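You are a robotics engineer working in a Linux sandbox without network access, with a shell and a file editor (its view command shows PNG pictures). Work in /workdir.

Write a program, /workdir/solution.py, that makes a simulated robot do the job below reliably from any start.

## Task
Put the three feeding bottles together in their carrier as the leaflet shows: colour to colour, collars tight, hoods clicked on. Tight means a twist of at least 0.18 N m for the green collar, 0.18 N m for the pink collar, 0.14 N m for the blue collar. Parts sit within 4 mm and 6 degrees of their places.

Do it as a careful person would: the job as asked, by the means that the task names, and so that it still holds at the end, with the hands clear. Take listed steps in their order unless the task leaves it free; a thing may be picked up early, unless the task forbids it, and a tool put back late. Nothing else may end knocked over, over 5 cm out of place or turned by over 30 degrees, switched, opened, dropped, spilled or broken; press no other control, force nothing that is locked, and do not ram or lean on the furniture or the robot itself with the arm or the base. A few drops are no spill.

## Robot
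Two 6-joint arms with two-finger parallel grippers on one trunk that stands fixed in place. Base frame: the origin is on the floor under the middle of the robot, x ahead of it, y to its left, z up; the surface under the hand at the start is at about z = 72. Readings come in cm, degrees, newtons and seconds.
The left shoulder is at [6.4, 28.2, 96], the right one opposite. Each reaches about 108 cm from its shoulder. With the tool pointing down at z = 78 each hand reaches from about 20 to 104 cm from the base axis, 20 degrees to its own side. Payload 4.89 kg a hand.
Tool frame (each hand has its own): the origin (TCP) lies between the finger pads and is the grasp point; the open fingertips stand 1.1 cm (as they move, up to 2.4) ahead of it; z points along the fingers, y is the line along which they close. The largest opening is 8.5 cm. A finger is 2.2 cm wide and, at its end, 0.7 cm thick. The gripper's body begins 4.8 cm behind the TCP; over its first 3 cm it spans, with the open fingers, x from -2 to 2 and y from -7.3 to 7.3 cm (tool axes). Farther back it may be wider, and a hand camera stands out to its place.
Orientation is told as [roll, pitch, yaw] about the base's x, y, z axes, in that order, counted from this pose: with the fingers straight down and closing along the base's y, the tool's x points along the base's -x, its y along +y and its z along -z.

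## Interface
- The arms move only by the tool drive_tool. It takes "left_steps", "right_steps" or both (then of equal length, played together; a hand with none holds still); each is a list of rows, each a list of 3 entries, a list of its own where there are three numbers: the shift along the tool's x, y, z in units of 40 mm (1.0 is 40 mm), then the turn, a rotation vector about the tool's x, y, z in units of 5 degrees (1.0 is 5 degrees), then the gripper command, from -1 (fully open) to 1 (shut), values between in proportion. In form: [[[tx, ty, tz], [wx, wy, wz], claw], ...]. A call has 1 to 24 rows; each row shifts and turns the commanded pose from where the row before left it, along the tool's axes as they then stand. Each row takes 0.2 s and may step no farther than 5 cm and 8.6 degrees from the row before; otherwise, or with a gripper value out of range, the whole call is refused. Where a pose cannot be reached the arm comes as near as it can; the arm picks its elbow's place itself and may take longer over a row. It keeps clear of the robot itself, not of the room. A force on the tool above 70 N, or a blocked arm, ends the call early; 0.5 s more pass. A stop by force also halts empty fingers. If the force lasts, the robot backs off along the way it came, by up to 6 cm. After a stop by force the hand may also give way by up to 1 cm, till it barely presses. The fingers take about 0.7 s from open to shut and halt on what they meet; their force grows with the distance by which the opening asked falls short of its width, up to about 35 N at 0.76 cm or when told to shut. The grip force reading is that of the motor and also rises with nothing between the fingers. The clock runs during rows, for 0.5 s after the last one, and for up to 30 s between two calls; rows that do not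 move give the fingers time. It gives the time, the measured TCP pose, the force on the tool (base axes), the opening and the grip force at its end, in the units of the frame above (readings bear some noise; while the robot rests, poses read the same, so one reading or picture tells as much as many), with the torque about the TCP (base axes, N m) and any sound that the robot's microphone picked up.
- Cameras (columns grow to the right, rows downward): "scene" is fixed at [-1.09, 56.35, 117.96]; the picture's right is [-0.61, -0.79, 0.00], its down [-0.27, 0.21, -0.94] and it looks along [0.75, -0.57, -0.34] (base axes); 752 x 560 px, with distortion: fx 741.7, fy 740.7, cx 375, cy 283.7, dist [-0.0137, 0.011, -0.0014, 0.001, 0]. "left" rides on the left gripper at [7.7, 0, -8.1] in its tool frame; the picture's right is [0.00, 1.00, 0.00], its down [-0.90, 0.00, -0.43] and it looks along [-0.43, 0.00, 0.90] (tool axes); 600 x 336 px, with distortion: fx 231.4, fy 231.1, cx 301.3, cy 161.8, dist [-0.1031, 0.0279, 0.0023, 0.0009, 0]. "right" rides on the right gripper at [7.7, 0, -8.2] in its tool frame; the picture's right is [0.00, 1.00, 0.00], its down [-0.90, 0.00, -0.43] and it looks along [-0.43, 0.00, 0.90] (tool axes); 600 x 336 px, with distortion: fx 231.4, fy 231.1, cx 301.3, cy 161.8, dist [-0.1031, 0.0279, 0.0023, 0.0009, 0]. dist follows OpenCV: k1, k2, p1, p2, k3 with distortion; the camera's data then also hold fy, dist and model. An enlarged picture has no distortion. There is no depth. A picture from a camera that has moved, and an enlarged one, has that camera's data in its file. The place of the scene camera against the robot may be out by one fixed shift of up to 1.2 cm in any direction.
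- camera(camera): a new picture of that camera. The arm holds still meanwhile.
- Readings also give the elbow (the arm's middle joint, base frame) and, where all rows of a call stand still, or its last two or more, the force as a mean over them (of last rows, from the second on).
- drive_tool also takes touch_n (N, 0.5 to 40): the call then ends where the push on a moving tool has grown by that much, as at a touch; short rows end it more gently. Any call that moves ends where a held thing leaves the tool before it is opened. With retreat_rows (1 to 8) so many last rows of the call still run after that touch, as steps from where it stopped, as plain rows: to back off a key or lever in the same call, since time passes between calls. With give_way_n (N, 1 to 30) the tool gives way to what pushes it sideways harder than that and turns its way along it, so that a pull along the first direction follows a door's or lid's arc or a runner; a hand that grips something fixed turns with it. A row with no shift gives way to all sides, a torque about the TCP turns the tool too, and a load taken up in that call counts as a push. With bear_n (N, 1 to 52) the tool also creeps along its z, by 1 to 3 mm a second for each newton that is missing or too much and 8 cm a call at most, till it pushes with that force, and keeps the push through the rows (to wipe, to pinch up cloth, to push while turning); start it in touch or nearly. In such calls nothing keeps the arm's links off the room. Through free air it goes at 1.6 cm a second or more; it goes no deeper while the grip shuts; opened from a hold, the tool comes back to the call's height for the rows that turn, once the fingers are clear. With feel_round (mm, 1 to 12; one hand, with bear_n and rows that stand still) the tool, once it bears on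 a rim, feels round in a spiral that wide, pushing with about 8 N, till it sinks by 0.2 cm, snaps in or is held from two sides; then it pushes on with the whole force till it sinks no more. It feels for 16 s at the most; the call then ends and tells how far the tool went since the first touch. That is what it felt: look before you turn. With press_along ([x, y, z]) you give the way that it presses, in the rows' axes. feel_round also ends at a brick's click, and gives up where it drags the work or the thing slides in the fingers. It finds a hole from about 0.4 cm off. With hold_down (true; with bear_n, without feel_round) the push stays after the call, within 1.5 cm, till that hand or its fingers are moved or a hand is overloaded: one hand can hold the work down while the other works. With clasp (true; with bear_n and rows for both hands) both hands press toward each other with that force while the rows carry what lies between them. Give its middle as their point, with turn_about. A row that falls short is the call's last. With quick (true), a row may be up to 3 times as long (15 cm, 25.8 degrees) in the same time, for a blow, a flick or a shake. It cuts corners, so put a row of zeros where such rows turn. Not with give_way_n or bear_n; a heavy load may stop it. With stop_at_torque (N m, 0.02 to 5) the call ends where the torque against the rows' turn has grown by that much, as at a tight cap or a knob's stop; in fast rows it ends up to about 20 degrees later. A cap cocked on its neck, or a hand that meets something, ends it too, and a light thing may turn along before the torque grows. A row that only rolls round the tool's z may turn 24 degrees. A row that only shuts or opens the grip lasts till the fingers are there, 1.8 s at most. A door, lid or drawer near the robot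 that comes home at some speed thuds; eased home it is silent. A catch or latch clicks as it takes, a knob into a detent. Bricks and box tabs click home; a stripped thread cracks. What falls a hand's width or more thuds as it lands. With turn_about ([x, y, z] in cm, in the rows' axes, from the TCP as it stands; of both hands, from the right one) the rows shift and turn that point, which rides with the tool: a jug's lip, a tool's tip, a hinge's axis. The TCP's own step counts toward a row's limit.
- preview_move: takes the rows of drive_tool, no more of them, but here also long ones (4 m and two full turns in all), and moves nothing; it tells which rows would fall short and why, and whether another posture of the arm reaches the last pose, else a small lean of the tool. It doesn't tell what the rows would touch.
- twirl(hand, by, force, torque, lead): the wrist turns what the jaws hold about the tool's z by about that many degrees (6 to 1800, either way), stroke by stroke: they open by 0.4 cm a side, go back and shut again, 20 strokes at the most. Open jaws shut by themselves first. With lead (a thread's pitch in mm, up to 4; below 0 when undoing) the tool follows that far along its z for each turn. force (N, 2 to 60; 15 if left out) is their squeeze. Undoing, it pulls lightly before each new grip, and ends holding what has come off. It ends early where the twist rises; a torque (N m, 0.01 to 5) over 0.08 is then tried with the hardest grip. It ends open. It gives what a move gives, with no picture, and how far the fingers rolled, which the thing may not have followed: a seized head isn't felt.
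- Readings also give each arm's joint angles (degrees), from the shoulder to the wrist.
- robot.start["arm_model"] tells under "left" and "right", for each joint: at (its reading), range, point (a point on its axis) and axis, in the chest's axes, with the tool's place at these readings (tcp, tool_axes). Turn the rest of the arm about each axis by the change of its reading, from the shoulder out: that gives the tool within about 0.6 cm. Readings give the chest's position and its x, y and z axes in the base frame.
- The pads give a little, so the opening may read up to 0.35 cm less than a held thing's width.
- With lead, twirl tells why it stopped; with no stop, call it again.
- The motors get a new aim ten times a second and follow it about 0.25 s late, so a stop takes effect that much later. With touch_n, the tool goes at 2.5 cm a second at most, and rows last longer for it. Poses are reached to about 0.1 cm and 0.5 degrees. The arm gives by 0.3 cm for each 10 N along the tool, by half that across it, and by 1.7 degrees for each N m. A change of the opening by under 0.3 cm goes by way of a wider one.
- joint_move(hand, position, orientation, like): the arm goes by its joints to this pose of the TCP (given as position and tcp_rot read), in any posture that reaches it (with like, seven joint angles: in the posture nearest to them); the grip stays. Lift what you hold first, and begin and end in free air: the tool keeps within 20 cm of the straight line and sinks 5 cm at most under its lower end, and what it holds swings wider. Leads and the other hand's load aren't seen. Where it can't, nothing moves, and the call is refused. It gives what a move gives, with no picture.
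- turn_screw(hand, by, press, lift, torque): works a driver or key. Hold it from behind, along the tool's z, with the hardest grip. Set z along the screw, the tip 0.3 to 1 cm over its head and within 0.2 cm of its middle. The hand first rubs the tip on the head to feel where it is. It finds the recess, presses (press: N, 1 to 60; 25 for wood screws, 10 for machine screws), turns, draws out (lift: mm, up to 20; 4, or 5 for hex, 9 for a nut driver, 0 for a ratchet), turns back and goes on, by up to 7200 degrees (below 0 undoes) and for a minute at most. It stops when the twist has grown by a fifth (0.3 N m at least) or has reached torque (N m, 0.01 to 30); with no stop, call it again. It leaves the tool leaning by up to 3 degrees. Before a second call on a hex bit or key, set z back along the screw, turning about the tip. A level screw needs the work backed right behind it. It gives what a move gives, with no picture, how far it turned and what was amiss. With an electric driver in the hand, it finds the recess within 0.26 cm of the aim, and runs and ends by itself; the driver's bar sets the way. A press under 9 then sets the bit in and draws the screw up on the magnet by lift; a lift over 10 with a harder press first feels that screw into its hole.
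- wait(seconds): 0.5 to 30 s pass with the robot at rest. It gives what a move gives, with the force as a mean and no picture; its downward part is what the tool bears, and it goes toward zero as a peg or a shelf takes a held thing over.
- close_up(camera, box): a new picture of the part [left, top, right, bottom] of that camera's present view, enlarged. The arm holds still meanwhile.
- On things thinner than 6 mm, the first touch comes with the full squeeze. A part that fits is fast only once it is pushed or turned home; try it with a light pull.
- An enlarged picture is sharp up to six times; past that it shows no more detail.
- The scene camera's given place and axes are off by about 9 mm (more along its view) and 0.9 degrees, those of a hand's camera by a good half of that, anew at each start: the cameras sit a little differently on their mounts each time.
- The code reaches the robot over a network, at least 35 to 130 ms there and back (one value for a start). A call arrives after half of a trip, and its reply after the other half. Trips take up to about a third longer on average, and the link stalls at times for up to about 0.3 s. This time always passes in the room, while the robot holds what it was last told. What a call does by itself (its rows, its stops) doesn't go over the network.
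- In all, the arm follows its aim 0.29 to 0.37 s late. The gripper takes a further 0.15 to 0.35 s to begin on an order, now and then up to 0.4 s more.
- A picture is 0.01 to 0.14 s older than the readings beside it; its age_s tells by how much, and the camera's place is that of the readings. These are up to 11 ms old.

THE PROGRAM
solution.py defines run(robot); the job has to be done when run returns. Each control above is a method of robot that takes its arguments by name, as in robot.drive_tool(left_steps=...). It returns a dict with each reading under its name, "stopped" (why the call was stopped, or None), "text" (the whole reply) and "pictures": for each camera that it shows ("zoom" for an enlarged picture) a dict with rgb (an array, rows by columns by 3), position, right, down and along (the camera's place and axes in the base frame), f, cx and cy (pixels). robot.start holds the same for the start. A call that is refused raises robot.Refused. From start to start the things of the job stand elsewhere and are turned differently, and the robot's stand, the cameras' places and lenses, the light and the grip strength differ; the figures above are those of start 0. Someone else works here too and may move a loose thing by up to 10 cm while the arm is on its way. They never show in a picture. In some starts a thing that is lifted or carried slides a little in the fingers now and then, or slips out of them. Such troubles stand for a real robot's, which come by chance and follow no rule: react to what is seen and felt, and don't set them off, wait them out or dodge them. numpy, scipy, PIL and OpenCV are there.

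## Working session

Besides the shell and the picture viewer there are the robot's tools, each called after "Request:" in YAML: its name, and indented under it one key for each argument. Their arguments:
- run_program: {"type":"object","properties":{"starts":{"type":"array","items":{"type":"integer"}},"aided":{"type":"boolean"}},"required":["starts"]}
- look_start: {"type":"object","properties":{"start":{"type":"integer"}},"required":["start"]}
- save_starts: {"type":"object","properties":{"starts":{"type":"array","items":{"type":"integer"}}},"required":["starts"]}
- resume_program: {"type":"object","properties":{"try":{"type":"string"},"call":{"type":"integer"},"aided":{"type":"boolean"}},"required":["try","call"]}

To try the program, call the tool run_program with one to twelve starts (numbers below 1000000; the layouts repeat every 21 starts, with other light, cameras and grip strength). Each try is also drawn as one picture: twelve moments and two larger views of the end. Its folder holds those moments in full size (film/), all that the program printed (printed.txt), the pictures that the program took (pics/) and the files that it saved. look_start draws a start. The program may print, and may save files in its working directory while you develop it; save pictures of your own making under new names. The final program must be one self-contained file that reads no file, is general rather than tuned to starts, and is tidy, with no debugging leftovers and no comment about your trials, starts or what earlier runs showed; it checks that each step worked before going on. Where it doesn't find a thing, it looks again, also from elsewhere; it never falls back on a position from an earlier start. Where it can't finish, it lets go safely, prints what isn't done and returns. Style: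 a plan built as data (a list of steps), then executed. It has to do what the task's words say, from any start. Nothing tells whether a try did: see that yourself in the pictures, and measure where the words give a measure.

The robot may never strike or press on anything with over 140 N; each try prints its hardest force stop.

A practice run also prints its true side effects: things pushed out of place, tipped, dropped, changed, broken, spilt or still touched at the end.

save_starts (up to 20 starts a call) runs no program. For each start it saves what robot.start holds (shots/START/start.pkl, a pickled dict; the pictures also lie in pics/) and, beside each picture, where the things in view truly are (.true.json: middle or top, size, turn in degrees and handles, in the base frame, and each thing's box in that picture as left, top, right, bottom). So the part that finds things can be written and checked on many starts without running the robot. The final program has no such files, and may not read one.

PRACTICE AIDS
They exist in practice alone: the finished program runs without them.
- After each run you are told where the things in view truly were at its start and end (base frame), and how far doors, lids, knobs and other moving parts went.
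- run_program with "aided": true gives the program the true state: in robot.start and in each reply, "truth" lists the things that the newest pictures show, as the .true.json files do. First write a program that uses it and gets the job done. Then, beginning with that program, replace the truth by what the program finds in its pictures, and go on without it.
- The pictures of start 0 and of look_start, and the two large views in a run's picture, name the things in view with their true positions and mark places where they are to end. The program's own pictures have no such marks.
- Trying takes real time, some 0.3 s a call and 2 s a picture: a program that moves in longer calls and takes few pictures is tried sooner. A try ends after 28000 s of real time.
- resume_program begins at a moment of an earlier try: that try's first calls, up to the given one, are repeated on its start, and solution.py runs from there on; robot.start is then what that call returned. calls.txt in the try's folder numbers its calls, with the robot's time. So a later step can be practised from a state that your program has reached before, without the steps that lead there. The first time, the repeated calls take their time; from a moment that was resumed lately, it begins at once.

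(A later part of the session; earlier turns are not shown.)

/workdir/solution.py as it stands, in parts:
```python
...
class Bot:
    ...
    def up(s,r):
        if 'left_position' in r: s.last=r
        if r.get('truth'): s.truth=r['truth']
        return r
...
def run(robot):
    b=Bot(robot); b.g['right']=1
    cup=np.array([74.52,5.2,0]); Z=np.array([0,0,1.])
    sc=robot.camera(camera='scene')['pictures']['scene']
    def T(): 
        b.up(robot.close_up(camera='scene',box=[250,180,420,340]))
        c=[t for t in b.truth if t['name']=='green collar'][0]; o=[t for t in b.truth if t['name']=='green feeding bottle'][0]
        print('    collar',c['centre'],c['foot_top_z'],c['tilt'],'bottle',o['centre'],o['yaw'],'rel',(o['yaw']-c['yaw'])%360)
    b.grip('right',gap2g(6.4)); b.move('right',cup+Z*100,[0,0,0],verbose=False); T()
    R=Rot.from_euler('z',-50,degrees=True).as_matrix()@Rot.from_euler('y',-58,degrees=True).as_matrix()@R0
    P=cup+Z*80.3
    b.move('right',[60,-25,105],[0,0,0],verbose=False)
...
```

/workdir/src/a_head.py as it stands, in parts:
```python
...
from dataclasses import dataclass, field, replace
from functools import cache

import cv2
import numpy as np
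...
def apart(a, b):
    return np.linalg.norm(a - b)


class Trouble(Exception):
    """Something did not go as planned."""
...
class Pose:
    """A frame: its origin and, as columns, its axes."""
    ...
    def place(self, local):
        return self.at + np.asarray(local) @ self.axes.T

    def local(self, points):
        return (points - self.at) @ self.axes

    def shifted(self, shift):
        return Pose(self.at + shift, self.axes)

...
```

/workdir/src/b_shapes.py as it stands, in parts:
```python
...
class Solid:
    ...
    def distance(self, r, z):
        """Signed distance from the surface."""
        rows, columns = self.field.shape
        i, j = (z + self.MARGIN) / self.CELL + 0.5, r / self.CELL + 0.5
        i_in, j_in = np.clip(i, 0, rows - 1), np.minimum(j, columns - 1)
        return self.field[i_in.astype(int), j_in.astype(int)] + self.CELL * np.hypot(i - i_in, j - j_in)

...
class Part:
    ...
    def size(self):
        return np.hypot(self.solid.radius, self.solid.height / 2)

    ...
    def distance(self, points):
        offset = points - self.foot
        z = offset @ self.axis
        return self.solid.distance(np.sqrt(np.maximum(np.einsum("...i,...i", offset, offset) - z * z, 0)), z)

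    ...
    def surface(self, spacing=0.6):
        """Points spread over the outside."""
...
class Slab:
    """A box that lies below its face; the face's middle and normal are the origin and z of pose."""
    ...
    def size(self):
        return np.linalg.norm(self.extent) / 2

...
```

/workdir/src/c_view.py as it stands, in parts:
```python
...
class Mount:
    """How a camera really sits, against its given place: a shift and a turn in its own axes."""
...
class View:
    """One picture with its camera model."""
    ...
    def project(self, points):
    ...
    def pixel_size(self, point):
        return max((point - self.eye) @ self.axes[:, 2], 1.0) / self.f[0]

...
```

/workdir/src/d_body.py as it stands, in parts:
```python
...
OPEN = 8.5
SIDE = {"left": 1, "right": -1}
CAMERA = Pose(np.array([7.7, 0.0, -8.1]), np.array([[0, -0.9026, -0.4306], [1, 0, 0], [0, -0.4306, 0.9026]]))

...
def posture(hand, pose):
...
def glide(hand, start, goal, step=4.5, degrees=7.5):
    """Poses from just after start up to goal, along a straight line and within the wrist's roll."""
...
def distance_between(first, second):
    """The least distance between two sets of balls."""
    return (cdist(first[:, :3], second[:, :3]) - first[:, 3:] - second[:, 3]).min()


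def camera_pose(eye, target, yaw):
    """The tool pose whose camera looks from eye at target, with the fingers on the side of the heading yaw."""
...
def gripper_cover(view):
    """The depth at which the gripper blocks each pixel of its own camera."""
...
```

View /workdir/dev/o.png

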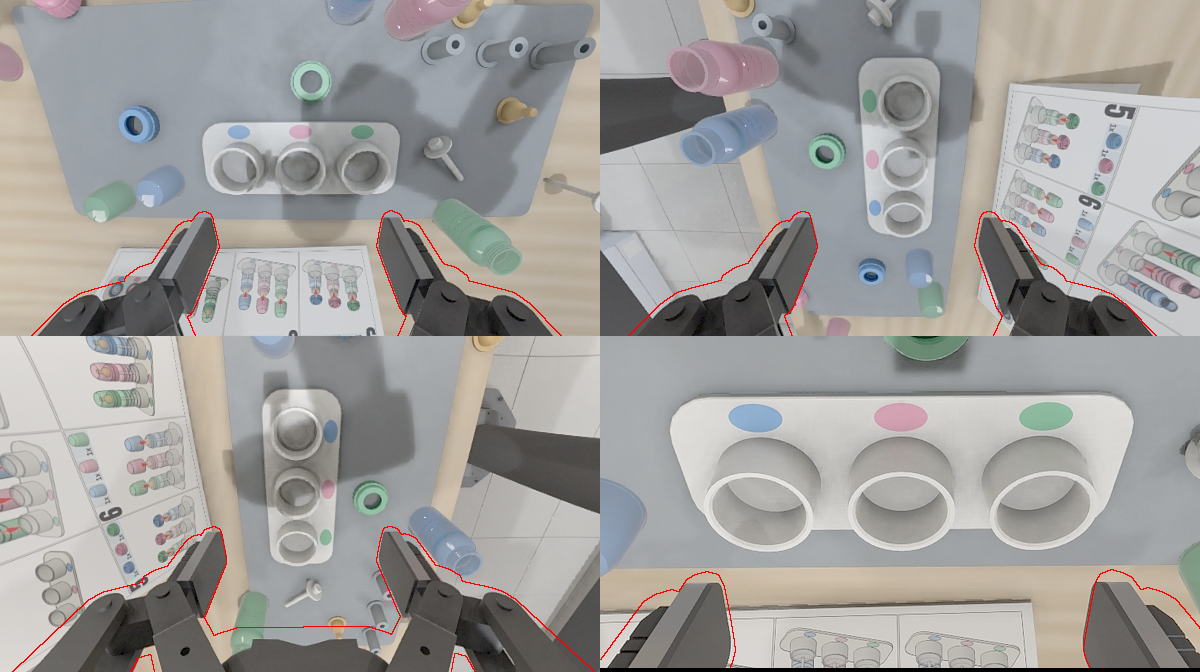

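```bash
cd /workdir && cat > src/e_rig.py <<'E'
# ---------------------------------------------------------------- moving

TOOL_DOWN = np.diag([-1.0, 1.0, -1.0])
PARKED = {hand: Pose(np.array([42.0, 55.0 * SIDE[hand], 106.0]), TOOL_DOWN) for hand in HANDS}
ROOMY = 2.5


class World:
    """What is known of the things on the table."""

    def __init__(self):
        self.table = 72.0
        self.fixed = [Slab("trunk", "grey", Pose(np.array([-5.0, 0.0, 150.0]), np.eye(3)), np.array([36.0, 60.0, 150.0]))]
        self.carrier = None
        self.loose, self.mounted = [], []

    def things(self):
        return self.fixed + (self.carrier.things() if self.carrier else []) + self.loose + self.mounted

    def room(self, spheres, ignore=()):
        """The least distance of the spheres from anything, up to a little over ROOMY."""
        points, radii = spheres[:, :3], spheres[:, 3]
        least = min((points[:, 2] - radii).min() - self.table, ROOMY + 0.5)
        things = [thing for thing in self.things() if thing not in ignore]
        near = cdist([thing.middle for thing in things], points) - radii < [[thing.size + ROOMY] for thing in things]
        for thing, close in zip(things, near):
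            if close.any():
                least = min(least, (thing.distance(points[close]) - radii[close]).min())
        return least

    def loose_top(self):
        """The height under which a loose thing may stand anywhere."""
        return max([part.surface()[:, 2].max() for part in self.loose], default=self.table)


class Arm:
    """One arm: its readings, the pose and opening last asked of it, and what it holds (in the tool frame)."""

    def __init__(self, name, start):
        self.name, self.mount, self.load = name, Mount(), None
        self.read(start)
        self.aim, self.asked, self.lens = self.pose, OPEN, start["pictures"][name]

    def read(self, reply):
        turned = Rotation.from_euler("xyz", reply[f"{self.name}_tcp_rot"], degrees=True).as_matrix()
        self.pose = Pose(np.array(reply[f"{self.name}_position"], float), turned @ TOOL_DOWN)
        self.gap = reply[f"{self.name}_finger_gap"]
        self.force, self.moment = np.array(reply[f"{self.name}_ft_force"]), np.array(reply[f"{self.name}_moment"])

    def hull(self, pose=None):
        return hull(self.name, pose or self.pose, max(self.gap, self.asked), self.load)


class Rig:
    """The robot's arms and cameras."""

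    def __init__(self, robot, world):
        self.robot, self.world = robot, world
        self.arms = [Arm(hand, robot.start) for hand in HANDS]
        self.reply = robot.start

    def other(self, arm):
        return self.arms[1 - self.arms.index(arm)]

    def drive(self, arm, poses, **options):
        """Plays the poses, one to a row. Tells whether the move was stopped."""
        for first in range(0, len(poses), 24):
            rows, claw = [], 1 - 2 * arm.asked / OPEN
            for pose in poses[first:first + 24]:
                twist = Rotation.from_matrix(arm.aim.axes.T @ pose.axes).as_rotvec(degrees=True)
                rows.append([(arm.aim.local(pose.at) / 4).tolist(), (twist / 5).tolist(), float(claw)])
                arm.aim = pose
            self.reply = self.robot.drive_tool(**{f"{arm.name}_steps": rows}, **options)
            for each in self.arms:
                each.read(self.reply)
            if self.reply["stopped"]:
                arm.aim = arm.pose
                return True
        return False

    def shift(self, arm, goal, step=2.0, rest=1, **options):
        """Goes straight to the goal and rests there for some rows. Tells whether the move was stopped."""
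        return self.drive(arm, glide(arm.name, arm.aim, goal, step) + [goal] * rest, **options)

    def settle(self, arm, goal, tolerance=0.04):
        """Takes out what is left between the tool, which is in free air, and the goal."""
        for _ in range(4):
            if apart(arm.pose.at, goal.at) < tolerance and np.abs(arm.pose.axes - goal.axes).max() < 0.006:
                return
            arm.aim = arm.pose
            if self.shift(arm, goal):
                raise Trouble(f"the {arm.name} hand was stopped")

    def grip(self, arm, gap):
        arm.asked = float(np.clip(gap, 0, OPEN))
        self.drive(arm, [arm.aim])

    def room(self, arm, poses):
        """The least distance of the arm, at these poses, from the things and from the other arm."""
        if min(posture(arm.name, pose).spare for pose in poses) < 0:
            return -np.inf
        hulls, other = [arm.hull(pose) for pose in poses], self.other(arm).hull()
        return min(self.world.room(np.concatenate(hulls)), *(distance_between(each, other) for each in hulls))

    def route(self, arm, goal):
        """The lowest free way to the goal: up, across and down."""
        ends = (arm.aim, goal)
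        wanted = [min(self.room(arm, [end]) - 0.3, ROOMY - 1) for end in ends]
        floor = self.world.loose_top() + 1 if apart(goal.at[:2], arm.aim.at[:2]) > 5 else self.world.table
        ways = []
        for height in np.arange(min(end.at[2] for end in ends), 122, 3.0):
            above = [end.shifted(UP * max(height - end.at[2], 0)) for end in ends]
            legs = [glide(arm.name, a, b) for a, b in zip((ends[0], *above), (*above, goal))]
            crossing = above[:1] + legs[1]
            lowest = min((spheres[:, 2] - spheres[:, 3]).min() for spheres in map(arm.hull, crossing))
            if lowest < floor:
                continue
            rooms = np.array([self.room(arm, poses) for poses in (legs[0], crossing, legs[2])])
            path = [pose for leg, rise in zip(legs, (above[0].at[2] - ends[0].at[2], 1, above[1].at[2] - goal.at[2]))
                    if rise > 0 for pose in leg + leg[-1:]]
            if np.all(rooms >= [wanted[0], ROOMY, wanted[1]]):
                return path
            ways.append((rooms.min(), path))
        room, path = max(ways, key=lambda way: way[0], default=(-np.inf, None))
        if room < min(0.2, *wanted):
            raise Trouble(f"the {arm.name} hand has no free way")
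        return path

    def travel(self, arm, goal, gap=None, alone=True):
        """Goes to the goal through free air, with the other arm parked if alone."""
        other = self.other(arm)
        if alone and apart(other.aim.at, PARKED[other.name].at) > 1:
            self.travel(other, PARKED[other.name], alone=False)
        if gap is not None:
            arm.asked = gap
        if self.drive(arm, self.route(arm, goal)):
            raise Trouble(f"the {arm.name} hand was stopped on its way")
        if apart(arm.pose.at, goal.at) > 1:
            arm.aim = arm.pose
            raise Trouble(f"the {arm.name} hand fell short")

    def look(self, arm, target=None, half_size=None):
        """A picture from the arm's camera; with a target, enlarged to half_size (across, down) about it."""
        if target is None:
            picture = self.robot.camera(camera=arm.name)["pictures"][arm.name]
        else:
            right, down, along = (arm.pose.axes @ CAMERA.axes).T
            whole = View(dict(arm.lens, position=arm.pose.place(CAMERA.at), right=right, down=down, along=along), arm.mount)
            half = np.clip(np.divide(half_size, whole.pixel_size(target)), 20, whole.size / 2)
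            middle = np.clip(whole.project(target), half, whole.size - half)
            box = np.r_[middle - half, middle + half].astype(int).tolist()
            picture = self.robot.close_up(camera=arm.name, box=box)["pictures"]["zoom"]
        view = View(picture, arm.mount, arm.name, arm.pose, arm.gap)
        view.cover = gripper_cover(view)
        return view


E
cat > dev/mk.sh <<'E'
#!/bin/bash
# mk.sh [extra files]: solution.py = src/*.py + extras
cd /workdir; cat src/*.py "$@" > solution.py; python -c "import ast;ast.parse(open('solution.py').read())" && wc -l solution.py
E
chmod +x dev/mk.sh
cat > dev/e7.py <<'E'
import pickle,time
def run(robot):
    w=World(); rig=Rig(robot,w); data=[]; T={}
    def tr(r):
        for t in r.get('truth') or []: T[(t['name'],tuple(np.round(t['centre'],0)))]=t
    tr(robot.start)
    cam,cu=robot.camera,robot.close_up
    class P:
        def __getattr__(s,k): return getattr(robot,k)
        def camera(s,**k): r=cam(**k); tr(r); s.pic=r['pictures'][k['camera']]; return r
        def close_up(s,**k): r=cu(**k); s.pic=r['pictures']['zoom']; return r
    rig.robot=P()
    def shot(arm,tag,*a):
        v=rig.look(arm,*a); pic=dict(rig.robot.pic); pic['rgb']=cv2.imencode('.png',pic['rgb'])[1]
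        data.append(dict(hand=arm.name,pic=pic,pose=(arm.pose.at,arm.pose.axes),gap=arm.gap,tag=tag)); return v
    for arm in rig.arms:
        rig.drive(arm,glide(arm.name,arm.aim,Pose(np.array([arm.aim.at[0],arm.aim.at[1],108.]),TOOL_DOWN))+glide(arm.name,Pose(np.array([arm.aim.at[0],arm.aim.at[1],108.]),TOOL_DOWN),Pose(np.array([58,22.*SIDE[arm.name],108]),TOOL_DOWN))+[Pose(np.array([58,22.*SIDE[arm.name],108]),TOOL_DOWN)])
        shot(arm,'O')
    c=np.array([t for t in T.values() if 'carrier' in t['name']][0]['centre'])+[0.63,0,0]; c[2]=73.6
    w.fixed.append(Slab('x','grey',Pose(np.array([60,0,83.]),np.eye(3)),np.array([80,140,10.])))
    w.fixed.append(Slab('x','grey',Pose(c+[28,0,98.5-73.6],np.eye(3)),np.array([20,140,30.])))
    for arm in rig.arms:
        s=SIDE[arm.name]
        for tag,eye,tg,yaw in (('S2',(-22,s*40,38),(-8,s*36,0),0),('S3',(3,s*42,36),(0,s*36,0),0),('S4',(3,s*14,38),(-2,s*14,0),0),('S1',(-22,s*12,38),(-8,s*14,0),0),
                ('C1',(-3,s*12,25),(-3,0,0),-s*90),('C3',(-22,0,24),(-2,0,0),0),('C4',(-4,0,26),(-3,0,0),0),('C2',(-6,-s*9,25),(-2,0,0),s*70)):
            G=camera_pose(c+eye,c+tg,yaw); t=time.process_time()
            try: rig.travel(arm,G)
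            except Trouble as e: print(tag,e,rig.reply['text'][-300:]); continue
            print(tag,rig.reply['time'],np.round(arm.pose.at-G.at,2),round(time.process_time()-t,2),[l[:100] for l in rig.reply['text'].split('\n') if not l.startswith(('left_','right_','chest','time'))]) if tag=='C2' else 0
            shot(arm,tag)
            if tag not in('S2','S3'):
                for k in (-1,0,1): v=shot(arm,tag+'z',c+[-1.5,8.2*k,1.5],(6,6))
    print(v.size)
    pickle.dump(dict(data=data,truth=list(T.values())),open('survey.pkl','wb'))
E
dev/mk.sh dev/e7.py
```

```text
794 solution.py
```

Request:
run_program:
  starts: [0]
  aided: true

```text
start 0: the program ran to its end; ended at 57 s after 66 calls; force stops 0; side effects: none; picture: runs/009_start0/film.png
truly, at the start (base frame, cm): green feeding bottle middle [82.6, 19.9, 78.6], turned 83.0 degrees; vent tube middle [52.2, 24.6, 76.3], turned -26.0 degrees; teat middle [66.7, 25.9, 75.0], turned -141.0 degrees; pink feeding bottle middle [55.8, 9.8, 78.6], turned -91.0 degrees; vent tube middle [77.4, 36.1, 76.3], turned 42.0 degrees; teat middle [50.3, -23.6, 74.0], turned -12.0 degrees; blue feeding bottle middle [54.2, 2.5, 78.6], turned -173.0 degrees; vent tube middle [73.9, 17.5, 74.2], turned -30.0 degrees; teat middle [54.8, 17.5, 75.0], turned 16.0 degrees; green collar middle [63.7, -1.7, 74.0], turned -62.0 degrees; green hood middle [79.7, -31.0, 75.5], turned -24.0 degrees; pink collar middle [52.3, -33.3, 73.7], turned -177.0 degrees; pink hood middle [59.8, -44.6, 74.5], turned 59.0 degrees; blue collar middle [68.7, -25.0, 74.0], turned 150.0 degrees; blue hood middle [77.2, -22.6, 75.5], turned -29.0 degrees; bottle carrier middle [73.9, -3.0, 74.9], turned -90.0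 degrees
truly, at the end (base frame, cm): green feeding bottle middle [82.6, 19.9, 78.6], turned 83.0 degrees; vent tube middle [52.2, 24.6, 76.3], turned -26.0 degrees; teat middle [66.7, 25.9, 75.0], turned -141.0 degrees; pink feeding bottle middle [55.8, 9.8, 78.6], turned -91.0 degrees; vent tube middle [77.4, 36.1, 76.3], turned 42.0 degrees; teat middle [50.3, -23.6, 74.0], turned -12.0 degrees; blue feeding bottle middle [54.2, 2.5, 78.6], turned -173.0 degrees; vent tube middle [73.9, 17.5, 74.2], turned -30.0 degrees; teat middle [54.8, 17.5, 75.0], turned 16.0 degrees; green collar middle [63.7, -1.7, 74.0], turned -62.0 degrees; green hood middle [79.7, -31.0, 75.5], turned -24.0 degrees; pink hood middle [59.8, -44.6, 74.5], turned 59.0 degrees; blue collar middle [68.7, -25.0, 74.0], turned 150.0 degrees; blue hood middle [77.2, -22.6, 75.5], turned -29.0 degrees; bottle carrier middle [73.9, -3.0, 74.9], turned -90.0 degrees; grey draining board middle [68.5, -3.0, 74.7], turned -90.0 degrees
S4 the left hand fell short 8.5
right_grasp_force: 0.1
right_joint angles: [-40.3, -17.4, 0.0, 116.5, 98.9, 89.9, -40.6]
right_elbow: [-3.44, -33.16, 136.63]
left joints allow a turn about the tool's z of: [160.0, -180.0]
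chest position: [-0.01, 0.0, 95.99]
chest axes: [[1.0, -0.0001, 0.0], [0.0001, 1.0, 0.0], [0.0, 0.0, 1.0]]
C2 29.4 [ 0.1   0.15 -0.35] 0.26 ["left joints allow a turn about the tool's z of: [270.0, -80.0]"]
S4 the right hand fell short roached as far as the arm can: row 1 (row 1: joint 3 at its end (1 is at the shoulder); short by 1.1 cm and 1.0 degrees)
right joints allow a turn about the tool's z of: [180.0, -160.0]
chest position: [-0.02, 0.02, 95.99]
chest axes: [[1.0, 0.0, 0.0001], [0.0, 1.0, -0.0002], [-0.0001, 0.0002, 1.0]]
C2 56.4 [0.09 0.14 0.11] 0.03 ["right joints allow a turn about the tool's z of: [80.0, -260.0]"]
[600 332]
```

```bash
cd /workdir && cat > dev/t2.py <<'E'
exec(open('/workdir/dev/vis.py').read())
D=pickle.load(open(glob.glob('/workdir/runs/009*/survey.pkl')[0],'rb'))
for d in D['data'][:34]:
    P=Pose(*d['pose']); p=d['pic']
    A=P.axes.T@np.array([p['right'],p['down'],p['along']]).T
    print(d['hand'],d['tag'],P.local(p['position']),np.degrees(Rotation.from_matrix(CAMERA.axes.T@A).as_rotvec()),p['age_s'] if 'age_s' in p else None,round(p['f']))
E
python dev/t2.py; cat runs/009_start0/calls.txt | sed -n 5,22p
```

```text
left O [ 7.55 -0.06 -8.17] [-0.033  0.005  0.004] 0.018 231
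right O [ 7.77 -0.06 -8.09] [-0.026 -0.019  0.026] 0.021 231
left S2 [ 7.6   -0.035 -8.17 ] [0.024 0.004 0.077] 0.04 231
left S3 [ 7.605 -0.057 -8.185] [-0.018 -0.01   0.001] 0.026 231
left S1 [ 7.583 -0.064 -8.189] [-0.018 -0.032  0.019] 0.03 231
left S1z [ 7.594 -0.063 -8.198] [-0.015 -0.044  0.017] 0.033 1052
left S1z [ 7.584 -0.063 -8.199] [-0.002 -0.049  0.013] 0.046 1075
left S1z [ 7.573 -0.054 -8.19 ] [ 0.01  -0.055  0.013] 0.015 1108
left C1 [ 7.649  0.093 -8.134] [-0.018  0.033  0.038] 0.028 231
left C1z [ 7.649  0.093 -8.134] [-0.018  0.045  0.023] 0.041 791
left C1z [ 7.659  0.092 -8.143] [-0.018  0.053  0.016] 0.044 708
left C1z [ 7.659  0.092 -8.143] [-0.023  0.06   0.01 ] 0.013 601
left C3 [ 7.598 -0.076 -8.163] [0.04  0.048 0.007] 0.042 231
left C3z [ 7.598 -0.076 -8.163] [0.048 0.042 0.024] 0.021 810
left C3z [ 7.598 -0.076 -8.163] [0.054 0.036 0.032] 0.021 826
left C3z [ 7.598 -0.076 -8.163] [0.058 0.031 0.037] 0.034 814
left C4 [ 7.609 -0.012 -8.199] [-0.    -0.036  0.026] 0.014 231
left C4z [ 7.612 -0.022 -8.208] [-0.    -0.03   0.029] 0.027 633
left C4z [ 7.612 -0.022 -8.208] [ 0.005 -0.025  0.029] 0.04 657
left C4z [ 7.612 -0.022 -8.208] [ 0.005 -0.025  0.032] 0.043 642
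left C2 [ 7.701 -0.102 -8.162] [ 0.036 -0.08   0.044] 0.037 231
left C2z [ 7.701 -0.102 -8.162] [ 0.036 -0.082  0.052] 0.016 584
left C2z [ 7.701 -0.102 -8.162] [ 0.036 -0.084  0.059] 0.039 682
left C2z [ 7.692 -0.099 -8.163] [ 0.036 -0.081  0.063] 0.029 750
right S2 [ 7.754 -0.035 -8.079] [ 0.008 -0.013 -0.031] 0.03 231
right S3 [ 7.716 -0.082 -8.084] [0.06  0.034 0.019] 0.028 231
right S1 [ 7.753 -0.041 -8.069] [ 0.014 -0.021  0.006] 0.045 231
right S1z [ 7.754 -0.031 -8.08 ] [ 0.026 -0.013  0.007] 0.035 1126
right S1z [ 7.754 -0.031 -8.08 ] [ 0.033 -0.007  0.011] 0.048 1095
right S1z [ 7.754 -0.041 -8.079] [ 0.038 -0.001  0.011] 0.041 1056
right C1 [ 7.748  0.047 -8.091] [0.039 0.002 0.001] 0.036 231
right C1z [ 7.748  0.047 -8.081] [ 0.039 -0.006  0.012] 0.039 596
right C1z [ 7.748  0.047 -8.091] [ 0.031 -0.019  0.021] 0.019 714
right C1z [ 7.748  0.047 -8.091] [ 0.031 -0.029  0.022] 0.032 801
5 6.5 s drive_tool
6 8.3 s drive_tool
7 8.4 s camera
8 11.2 s drive_tool
9 11.3 s camera
10 12.4 s drive_tool
11 15.2 s drive_tool
12 15.2 s camera
13 15.3 s close_up
14 15.4 s close_up
15 15.5 s close_up
16 19.1 s drive_tool
17 19.1 s camera
18 19.2 s close_up
19 19.2 s close_up
20 19.3 s close_up
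21 22.9 s drive_tool
22 23.0 s camera
```

```bash
cd /workdir && cat > dev/t2.py <<'E'
exec(open('/workdir/dev/vis.py').read())
D=pickle.load(open(glob.glob('/workdir/runs/005*/calib0.pkl')[0],'rb'))
for d in D['data'][::4]:
    P=Pose(*d['pose']); p=d['pic']
    A=P.axes.T@np.array([p['right'],p['down'],p['along']]).T
    print(d['hand'],P.local(p['position']),np.degrees(Rotation.from_matrix(CAMERA.axes.T@A).as_rotvec()),p['age_s'] if 'age_s' in p else None,round(p['f']))
for s in range(6):
  d=pickle.load(open(f'shots/{s}/start.pkl','rb'))
  for h in HANDS:
    a=Arm(h,d); print(h,a.pose.local(a.lens['position']),end=' ')
  print()
E
python dev/t2.py
```

```text
left [ 7.612 -0.023 -8.177] [-0.003  0.02   0.048] 0.045 231
left [ 7.619  0.078 -8.183] [-0.012  0.013 -0.03 ] 0.026 231
left [ 7.589  0.026 -8.103] [-0.028  0.053 -0.001] 0.027 231
left [ 7.703 -0.09  -8.178] [-0.035 -0.083  0.035] 0.013 231
left [ 7.587 -0.063 -8.123] [ 0.017 -0.017  0.06 ] 0.035 231
right [ 7.768 -0.071 -8.069] [ 0.012 -0.001  0.005] 0.026 231
right [ 7.742  0.07  -8.102] [ 0.057  0.017 -0.011] 0.044 231
right [ 7.743  0.007 -8.097] [ 0.065 -0.055  0.01 ] 0.044 231
right [ 7.686 -0.052 -8.1  ] [ 0.036  0.029 -0.004] 0.037 231
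right [ 7.766 -0.056 -8.114] [-0.019 -0.002  0.059] 0.023 231
left [ 7.6  -0.01 -8.16] right [ 7.77 -0.05 -8.08] 
left [ 7.7  -0.1  -8.19] right [ 7.74  0.03 -8.11] 
left [ 7.6   0.09 -8.21] right [ 7.69 -0.08 -8.09] 
left [ 7.59 -0.1  -8.15] right [ 7.76 -0.03 -8.09] 
left [ 7.61  0.06 -8.16] right [ 7.7  -0.12 -8.08] 
left [ 7.8   0.05 -8.15] right [ 7.61   0.049 -8.09 ] 
```

```bash
cd /workdir && cat > dev/t2.py <<'E'
exec(open('/workdir/dev/vis.py').read())
L=[];A=[]
for s in range(20):
  d=pickle.load(open(f'shots/{s}/start.pkl','rb'))
  for h in HANDS:
    a=Arm(h,d); p=a.lens; L.append(a.pose.local(p['position'])); A.append(a.pose.axes.T@np.array([p['right'],p['down'],p['along']]).T)
L=np.array(L); print(L.mean(0),L.std(0),L[::2].mean(0),L[1::2].mean(0)); print(np.array2string(np.mean(A,0),precision=4),np.std(A,0))
for f in ('runs/005*/calib0.pkl','runs/009*/survey.pkl'):
  D=pickle.load(open(glob.glob(f)[0],'rb'))
  for h in HANDS:
    M=[];b=[]
    for d in D['data']:
        if d['hand']==h: P=Pose(*d['pose']); M.append(np.c_[P.axes,np.eye(3)]); b.append(d['pic']['position']-P.at)
    M=np.concatenate(M); b=np.concatenate(b); x=np.linalg.lstsq(M,b)[0]; print(h,x,np.std(M@x-b))
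E
python dev/t2.py
```

```text
[ 7.685 -0.002 -8.118] [0.064 0.072 0.079] [ 7.68  -0.006 -8.145] [ 7.689  0.002 -8.091]
[[ 0.0004 -0.9026 -0.4305]
 [ 1.      0.0004  0.    ]
 [ 0.0002 -0.4305  0.9026]] [[0.001 0.    0.001]
 [0.    0.001 0.001]
 [0.001 0.001 0.   ]]
left [ 7.686  0.008 -8.107  0.081 -0.056  0.054] 0.013852823669015607
right [ 7.699  0.002 -8.053 -0.059 -0.05   0.038] 0.013214763856480806
left [ 7.688 -0.004 -8.16   0.095 -0.045  0.008] 0.016048511809455962
right [ 7.693 -0.002 -8.207 -0.064 -0.05  -0.119] 0.011146397982430995
```

```bash
cd /workdir && python - <<'E'
s=open('src/d_body.py').read()
s=s.replace("np.array([7.7, 0.0, -8.1]), np.array([[0, -0.9026, -0.4306], [1, 0, 0], [0, -0.4306, 0.9026]])","np.array([7.69, 0.0, -8.12]), np.array([[0, -0.9026, -0.4305], [1, 0, 0], [0, -0.4305, 0.9026]])")
open('src/d_body.py','w').write(s)
s=open('src/e_rig.py').read()
s=s.replace('''        self.name, self.mount, self.load = name, Mount(), None
        self.read(start)
        self.aim, self.asked, self.lens = self.pose, OPEN, start["pictures"][name]
''','''        self.name, self.mount, self.lens, self.load = name, Mount(), start["pictures"][name], None
        self.offset = np.zeros(3)
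        self.read(start)
        self.offset = self.lens["position"] - self.pose.place(CAMERA.at)  # brings the pose readings into the cameras' frame
        self.read(start)
        self.aim, self.asked = self.pose, OPEN
''')
s=s.replace('''Pose(np.array(reply[f"{self.name}_position"], float), turned @ TOOL_DOWN)''','''Pose(reply[f"{self.name}_position"] + self.offset, turned @ TOOL_DOWN)''')
s=s.replace('''        if room < min(0.2, *wanted):''','''        if room < max(min(0.2, *wanted), -1.0):''')
s=s.replace('''    def look(self, arm, target=None, half_size=None):
        """A picture from the arm's camera; with a target, enlarged to half_size (across, down) about it."""''','''    def view_from(self, arm, eye, target, yaw):
        """Takes the camera to eye or, failing that, to the nearest free place toward the robot or higher up."""
        for back, rise in sorted(product(range(0, 25, 4), range(0, 17, 4)), key=sum):
            goal = camera_pose(eye + [-back, 0, rise], target, yaw)
            if self.world.room(arm.hull(goal)) >= ROOMY and posture(arm.name, goal).spare > 10:
                return self.travel(arm, goal)
        raise Trouble(f"the {arm.name} camera has no place to look from")

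    def look(self, arm, target=None, radius=None):
        """A picture from the arm's camera; with a target, enlarged to show that radius about it."""''')
s=s.replace('''            half = np.clip(np.divide(half_size, whole.pixel_size(target)), 20, whole.size / 2)
''','''            half = whole.size / 2 * np.clip(2 * radius / whole.pixel_size(target) / whole.size[1], 1 / 6, 1)
''')
open('src/e_rig.py','w').write(s)
s=open('src/a_head.py').read()
s=s.replace("from functools import cache\n","from functools import cache\nfrom itertools import permutations, product\n")
open('src/a_head.py','w').write(s)
s=open('dev/e7.py').read()
s=s.replace("G=camera_pose(c+eye,c+tg,yaw); t=time.process_time()\n            try: rig.travel(arm,G)","try: rig.view_from(arm,c+eye,c+tg,yaw)")
import re
s=re.sub(r"            print\(tag,rig.reply\['time'\].*\n","",s)
s=s.replace("(6,6))","5)").replace("    print(v.size)\n","")
open('dev/e7.py','w').write(s)
E
dev/mk.sh dev/e7.py
```

```text
803 solution.py
```

Request:
run_program:
  starts: [0,1,2,3,4,5,6,7,8,9]
  aided: true

```text
start 0: the program ran to its end; ended at 4 s after 4 calls; force stops 0; side effects: none; picture: runs/010_start0/film.png
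truly, at the start (base frame, cm): green feeding bottle middle [82.6, 19.9, 78.6], turned 83.0 degrees; vent tube middle [52.2, 24.6, 76.3], turned -26.0 degrees; teat middle [66.7, 25.9, 75.0], turned -141.0 degrees; pink feeding bottle middle [55.8, 9.8, 78.6], turned -91.0 degrees; vent tube middle [77.4, 36.1, 76.3], turned 42.0 degrees; teat middle [50.3, -23.6, 74.0], turned -12.0 degrees; blue feeding bottle middle [54.2, 2.5, 78.6], turned -173.0 degrees; vent tube middle [73.9, 17.5, 74.2], turned -30.0 degrees; teat middle [54.8, 17.5, 75.0], turned 16.0 degrees; green collar middle [63.7, -1.7, 74.0], turned -62.0 degrees; green hood middle [79.7, -31.0, 75.5], turned -24.0 degrees; pink collar middle [52.3, -33.3, 73.7], turned -177.0 degrees; pink hood middle [59.8, -44.6, 74.5], turned 59.0 degrees; blue collar middle [68.7, -25.0, 74.0], turned 150.0 degrees; blue hood middle [77.2, -22.6, 75.5], turned -29.0 degrees; bottle carrier middle [73.9, -3.0, 74.9], turned -90.0 degrees
truly, at the end (base frame, cm): green feeding bottle middle [82.6, 19.9, 78.6], turned 83.0 degrees; vent tube middle [52.2, 24.6, 76.3], turned -26.0 degrees; teat middle [66.7, 25.9, 75.0], turned -141.0 degrees; pink feeding bottle middle [55.8, 9.8, 78.6], turned -91.0 degrees; vent tube middle [77.4, 36.1, 76.3], turned 42.0 degrees; teat middle [50.3, -23.6, 74.0], turned -12.0 degrees; blue feeding bottle middle [54.2, 2.5, 78.6], turned -173.0 degrees; vent tube middle [73.9, 17.5, 74.2], turned -30.0 degrees; teat middle [54.8, 17.5, 75.0], turned 16.0 degrees; green collar middle [63.7, -1.7, 74.0], turned -62.0 degrees; green hood middle [79.7, -31.0, 75.5], turned -24.0 degrees; pink collar middle [52.3, -33.3, 73.7], turned -177.0 degrees; pink hood middle [59.8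, -44.6, 74.5], turned 59.0 degrees; blue collar middle [68.7, -25.0, 74.0], turned 150.0 degrees; blue hood middle [77.2, -22.6, 75.5], turned -29.0 degrees; grey draining board middle [68.5, -3.0, 74.7], turned -90.0 degrees
ht joints allow a turn about the tool's z of: [160.0, -180.0]
chest position: [-0.01, 0.0, 95.99]
chest axes: [[1.0, 0.0, 0.0], [0.0, 1.0, 0.0], [0.0, 0.0, 1.0]]
S3 the left hand has no free way _finger_gap: 8.5
right_grasp_force: 0.0
right_joint angles: [7.3, 7.4, 0.0, 91.3, 98.7, 90.0, 7.3]
right_elbow: [11.34, -40.76, 138.23]
right joints allow a turn about the tool's z of: [160.0, -180.0]
chest position: [-0.01, 0.0, 95.99]
chest axes: [[1.0, 0.0, 0.0], [0.0, 1.0, 0.0], [0.0, 0.0, 1.0]]
S4 the left hand has no free way _finger_gap: 8.5
right_grasp_force: 0.0
right_joint angles: [7.3, 7.4, 0.0, 91.3, 98.7, 90.0, 7.3]
right_elbow: [11.34, -40.76, 138.23]
right joints allow a turn about the tool's z of: [160.0, -180.0]
chest position: [-0.01, 0.0, 95.99]
chest axes: [[1.0, 0.0, 0.0], [0.0, 1.0, 0.0], [0.0, 0.0, 1.0]]
S1 the left hand has no free way _finger_gap: 8.5
right_grasp_force: 0.0
right_joint angles: [7.3, 7.4, 0.0, 91.3, 98.7, 90.0, 7.3]
right_elbow: [11.34, -40.76, 138.23]
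right joints allow a turn about the tool's z of: [160.0, -180.0]
chest position: [-0.01, 0.0, 95.99]
chest axes: [[1.0, 0.0, 0.0], [0.0, 1.0, 0.0], [0.0, 0.0, 1.0]]
C1 the left hand has no free way _finger_gap: 8.5
right_grasp_force: 0.0
right_joint angles: [7.3, 7.4, 0.0, 91.3, 98.7, 90.0, 7.3]
right_elbow: [11.34, -40.76, 138.23]
right joints allow a turn about the tool's z of: [160.0, -180.0]
chest position: [-0.01, 0.0, 95.99]
chest axes: [[1.0, 0.0, 0.0], [0.0, 1.0, 0.0], [0.0, 0.0, 1.0]]
C3 the left hand has no free way _finger_gap: 8.5
right_grasp_force: 0.0
right_joint angles: [7.3, 7.4, 0.0, 91.3, 98.7, 90.0, 7.3]
right_elbow: [11.34, -40.76, 138.23]
right joints allow a turn about the tool's z of: [160.0, -180.0]
chest position: [-0.01, 0.0, 95.99]
chest axes: [[1.0, 0.0, 0.0], [0.0, 1.0, 0.0], [0.0, 0.0, 1.0]]
C4 the left hand has no free way _finger_gap: 8.5
right_grasp_force: 0.0
right_joint angles: [7.3, 7.4, 0.0, 91.3, 98.7, 90.0, 7.3]
right_elbow: [11.34, -40.76, 138.23]
right joints allow a turn about the tool's z of: [160.0, -180.0]
chest position: [-0.01, 0.0, 95.99]
chest axes: [[1.0, 0.0, 0.0], [0.0, 1.0, 0.0], [0.0, 0.0, 1.0]]
C2 the left hand has no free way _finger_gap: 8.5
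right_grasp_force: 0.0
right_joint angles: [7.3, 7.4, 0.0, 91.3, 98.7, 90.0, 7.3]
right_elbow: [11.34, -40.76, 138.23]
right joints allow a turn about the tool's z of: [160.0, -180.0]
chest position: [-0.01, 0.0, 95.99]
chest axes: [[1.0, 0.0, 0.0], [0.0, 1.0, 0.0], [0.0, 0.0, 1.0]]

start 1: the program ran to its end; ended at 4 s after 4 calls; force stops 0; side effects: none; picture: runs/010_start1/film.png
truly, at the start (base frame, cm): green feeding bottle middle [76.8, 22.3, 78.6], turned -108.0 degrees; vent tube middle [71.3, 37.0, 76.3], turned -11.0 degrees; teat middle [70.0, 23.6, 75.0], turned 88.0 degrees; pink feeding bottle middle [61.5, 37.1, 77.6], turned 124.0 degrees; vent tube middle [62.9, 27.2, 74.2], turned 14.0 degrees; teat middle [46.4, 16.7, 74.5], turned 133.0 degrees; blue feeding bottle middle [65.4, 15.0, 78.6], turned 76.0 degrees; vent tube middle [51.6, 6.9, 74.2], turned 41.0 degrees; teat middle [60.0, -5.8, 75.0], turned -28.0 degrees; green collar middle [65.2, -43.0, 73.0], turned 98.0 degrees; green hood middle [75.5, -30.7, 75.5], turned 57.0 degrees; pink collar middle [72.4, -21.3, 74.0], turned -178.0 degrees; pink hood middle [72.4, -42.7, 75.0], turned -88.0 degrees; blue collar middle [48.6, -5.0, 74.0], turned -75.0 degrees; blue hood middle [57.1, -36.0, 75.5], turned -21.0 degrees; grey draining board middle [63.5, -3.0, 74.7], turned -90.0 degrees
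truly, at the end (base frame, cm): green feeding bottle middle [76.8, 22.3, 78.6], turned -108.0 degrees; vent tube middle [71.3, 37.0, 76.3], turned -11.0 degrees; teat middle [70.0, 23.6, 75.0], turned 88.0 degrees; pink feeding bottle middle [61.5, 37.1, 77.6], turned 124.0 degrees; vent tube middle [62.9, 27.2, 74.2], turned 14.0 degrees; teat middle [46.4, 16.7, 74.5], turned 133.0 degrees; blue feeding bottle middle [65.4, 15.0, 78.6], turned 76.0 degrees; vent tube middle [51.6, 6.9, 74.2], turned 41.0 degrees; teat middle [60.0, -5.8, 75.0], turned -28.0 degrees; green collar middle [65.2, -43.0, 73.0], turned 98.0 degrees; green hood middle [75.5, -30.7, 75.5], turned 57.0 degrees; pink collar middle [72.4, -21.3, 74.0], turned -178.0 degrees; pink hood middle [72.4, -42.7, 75.0], turned -88.0 degrees; blue collar middle [48.6, -5.0, 74.0], turned -75.0 degrees; blue hood middle [57.1, -36.0, 75.5], turned -21.0 degrees; bottle carrier middle [68.9, -3.0, 74.9], turned -90.0 degrees
s allow a turn about the tool's z of: [160.0, -180.0]
chest position: [-0.01, -0.0, 96.01]
chest axes: [[1.0, 0.0, 0.0], [0.0, 1.0, 0.0001], [0.0, -0.0001, 1.0]]
S3 the left hand has no free way ap: 8.53
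right_grasp_force: 0.2
right_joint angles: [7.1, 7.9, 0.0, 90.6, 98.5, 90.0, 7.1]
right_elbow: [11.72, -40.82, 138.39]
right joints allow a turn about the tool's z of: [160.0, -180.0]
chest position: [-0.01, -0.0, 96.01]
chest axes: [[1.0, 0.0, 0.0], [0.0, 1.0, 0.0001], [0.0, -0.0001, 1.0]]
S4 the left hand has no free way ap: 8.53
right_grasp_force: 0.2
right_joint angles: [7.1, 7.9, 0.0, 90.6, 98.5, 90.0, 7.1]
right_elbow: [11.72, -40.82, 138.39]
right joints allow a turn about the tool's z of: [160.0, -180.0]
chest position: [-0.01, -0.0, 96.01]
chest axes: [[1.0, 0.0, 0.0], [0.0, 1.0, 0.0001], [0.0, -0.0001, 1.0]]
S1 the left hand has no free way ap: 8.53
right_grasp_force: 0.2
right_joint angles: [7.1, 7.9, 0.0, 90.6, 98.5, 90.0, 7.1]
right_elbow: [11.72, -40.82, 138.39]
right joints allow a turn about the tool's z of: [160.0, -180.0]
chest position: [-0.01, -0.0, 96.01]
chest axes: [[1.0, 0.0, 0.0], [0.0, 1.0, 0.0001], [0.0, -0.0001, 1.0]]
C1 the left hand has no free way ap: 8.53
right_grasp_force: 0.2
right_joint angles: [7.1, 7.9, 0.0, 90.6, 98.5, 90.0, 7.1]
right_elbow: [11.72, -40.82, 138.39]
right joints allow a turn about the tool's z of: [160.0, -180.0]
chest position: [-0.01, -0.0, 96.01]
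chest axes: [[1.0, 0.0, 0.0], [0.0, 1.0, 0.0001], [0.0, -0.0001, 1.0]]
C3 the left hand has no free way ap: 8.53
right_grasp_force: 0.2
right_joint angles: [7.1, 7.9, 0.0, 90.6, 98.5, 90.0, 7.1]
right_elbow: [11.72, -40.82, 138.39]
right joints allow a turn about the tool's z of: [160.0, -180.0]
chest position: [-0.01, -0.0, 96.01]
chest axes: [[1.0, 0.0, 0.0], [0.0, 1.0, 0.0001], [0.0, -0.0001, 1.0]]
C4 the left hand has no free way ap: 8.53
right_grasp_force: 0.2
right_joint angles: [7.1, 7.9, 0.0, 90.6, 98.5, 90.0, 7.1]
right_elbow: [11.72, -40.82, 138.39]
right joints allow a turn about the tool's z of: [160.0, -180.0]
chest position: [-0.01, -0.0, 96.01]
chest axes: [[1.0, 0.0, 0.0], [0.0, 1.0, 0.0001], [0.0, -0.0001, 1.0]]
C2 the left hand has no free way ap: 8.53
right_grasp_force: 0.2
right_joint angles: [7.1, 7.9, 0.0, 90.6, 98.5, 90.0, 7.1]
right_elbow: [11.72, -40.82, 138.39]
right joints allow a turn about the tool's z of: [160.0, -180.0]
chest position: [-0.01, -0.0, 96.01]
chest axes: [[1.0, 0.0, 0.0], [0.0, 1.0, 0.0001], [0.0, -0.0001, 1.0]]

start 2: the program ran to its end; ended at 4 s after 4 calls; force stops 0; side effects: none; picture: runs/010_start2/film.png
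truly, at the start (base frame, cm): green feeding bottle middle [67.4, 21.0, 78.6], turned -107.0 degrees; vent tube middle [40.6, 4.8, 76.3], turned 27.0 degrees; teat middle [72.7, 12.3, 75.0], turned -15.0 degrees; pink feeding bottle middle [43.8, 32.8, 78.6], turned -109.0 degrees; vent tube middle [48.6, 10.4, 74.2], turned -6.0 degrees; teat middle [47.9, -13.2, 75.0], turned 126.0 degrees; blue feeding bottle middle [66.6, 47.5, 74.6], turned 173.0 degrees; vent tube middle [56.2, 31.1, 74.2], turned -72.0 degrees; teat middle [61.7, -22.1, 75.0], turned 15.0 degrees; green collar middle [69.2, -33.5, 74.0], turned -127.0 degrees; green hood middle [47.9, -39.6, 74.5], turned -114.0 degrees; pink collar middle [41.7, -6.6, 73.6], turned -174.0 degrees; pink hood middle [41.0, -26.2, 75.0], turned -164.0 degrees; blue collar middle [41.5, 17.5, 73.6], turned -121.0 degrees; blue hood middle [72.4, -24.7, 75.5], turned 178.0 degrees; bottle carrier middle [63.9, 2.0, 74.9], turned -90.0 degrees
truly, at the end (base frame, cm): green feeding bottle middle [67.4, 21.0, 78.6], turned -107.0 degrees; vent tube middle [40.6, 4.8, 76.3], turned 27.0 degrees; teat middle [72.7, 12.3, 75.0], turned -15.0 degrees; pink feeding bottle middle [43.8, 32.8, 78.6], turned -109.0 degrees; vent tube middle [48.6, 10.4, 74.2], turned -6.0 degrees; teat middle [47.9, -13.2, 75.0], turned 126.0 degrees; blue feeding bottle middle [66.6, 47.5, 74.6], turned 173.0 degrees; vent tube middle [56.2, 31.1, 74.2], turned -72.0 degrees; teat middle [61.7, -22.1, 75.0], turned 15.0 degrees; green collar middle [69.2, -33.5, 74.0], turned -127.0 degrees; green hood middle [47.9, -39.6, 74.5], turned -114.0 degrees; pink collar middle [41.7, -6.6, 73.6], turned -174.0 degrees; pink hood middle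 [41.0, -26.2, 75.0], turned -164.0 degrees; blue collar middle [41.5, 17.5, 73.6], turned -121.0 degrees; blue hood middle [72.4, -24.7, 75.5], turned 178.0 degrees; bottle carrier middle [63.9, 2.0, 74.9], turned -90.0 degrees
t the tool's z of: [160.0, -180.0]
chest position: [-0.01, 0.01, 96.0]
chest axes: [[1.0, -0.0001, -0.0001], [0.0001, 1.0, 0.0], [0.0001, 0.0, 1.0]]
S3 the left hand has no free way .51
right_grasp_force: 0.1
right_joint angles: [7.3, 7.1, 0.0, 91.6, 98.7, 90.0, 7.3]
right_elbow: [11.06, -40.58, 138.5]
right joints allow a turn about the tool's z of: [160.0, -180.0]
chest position: [-0.01, 0.01, 96.0]
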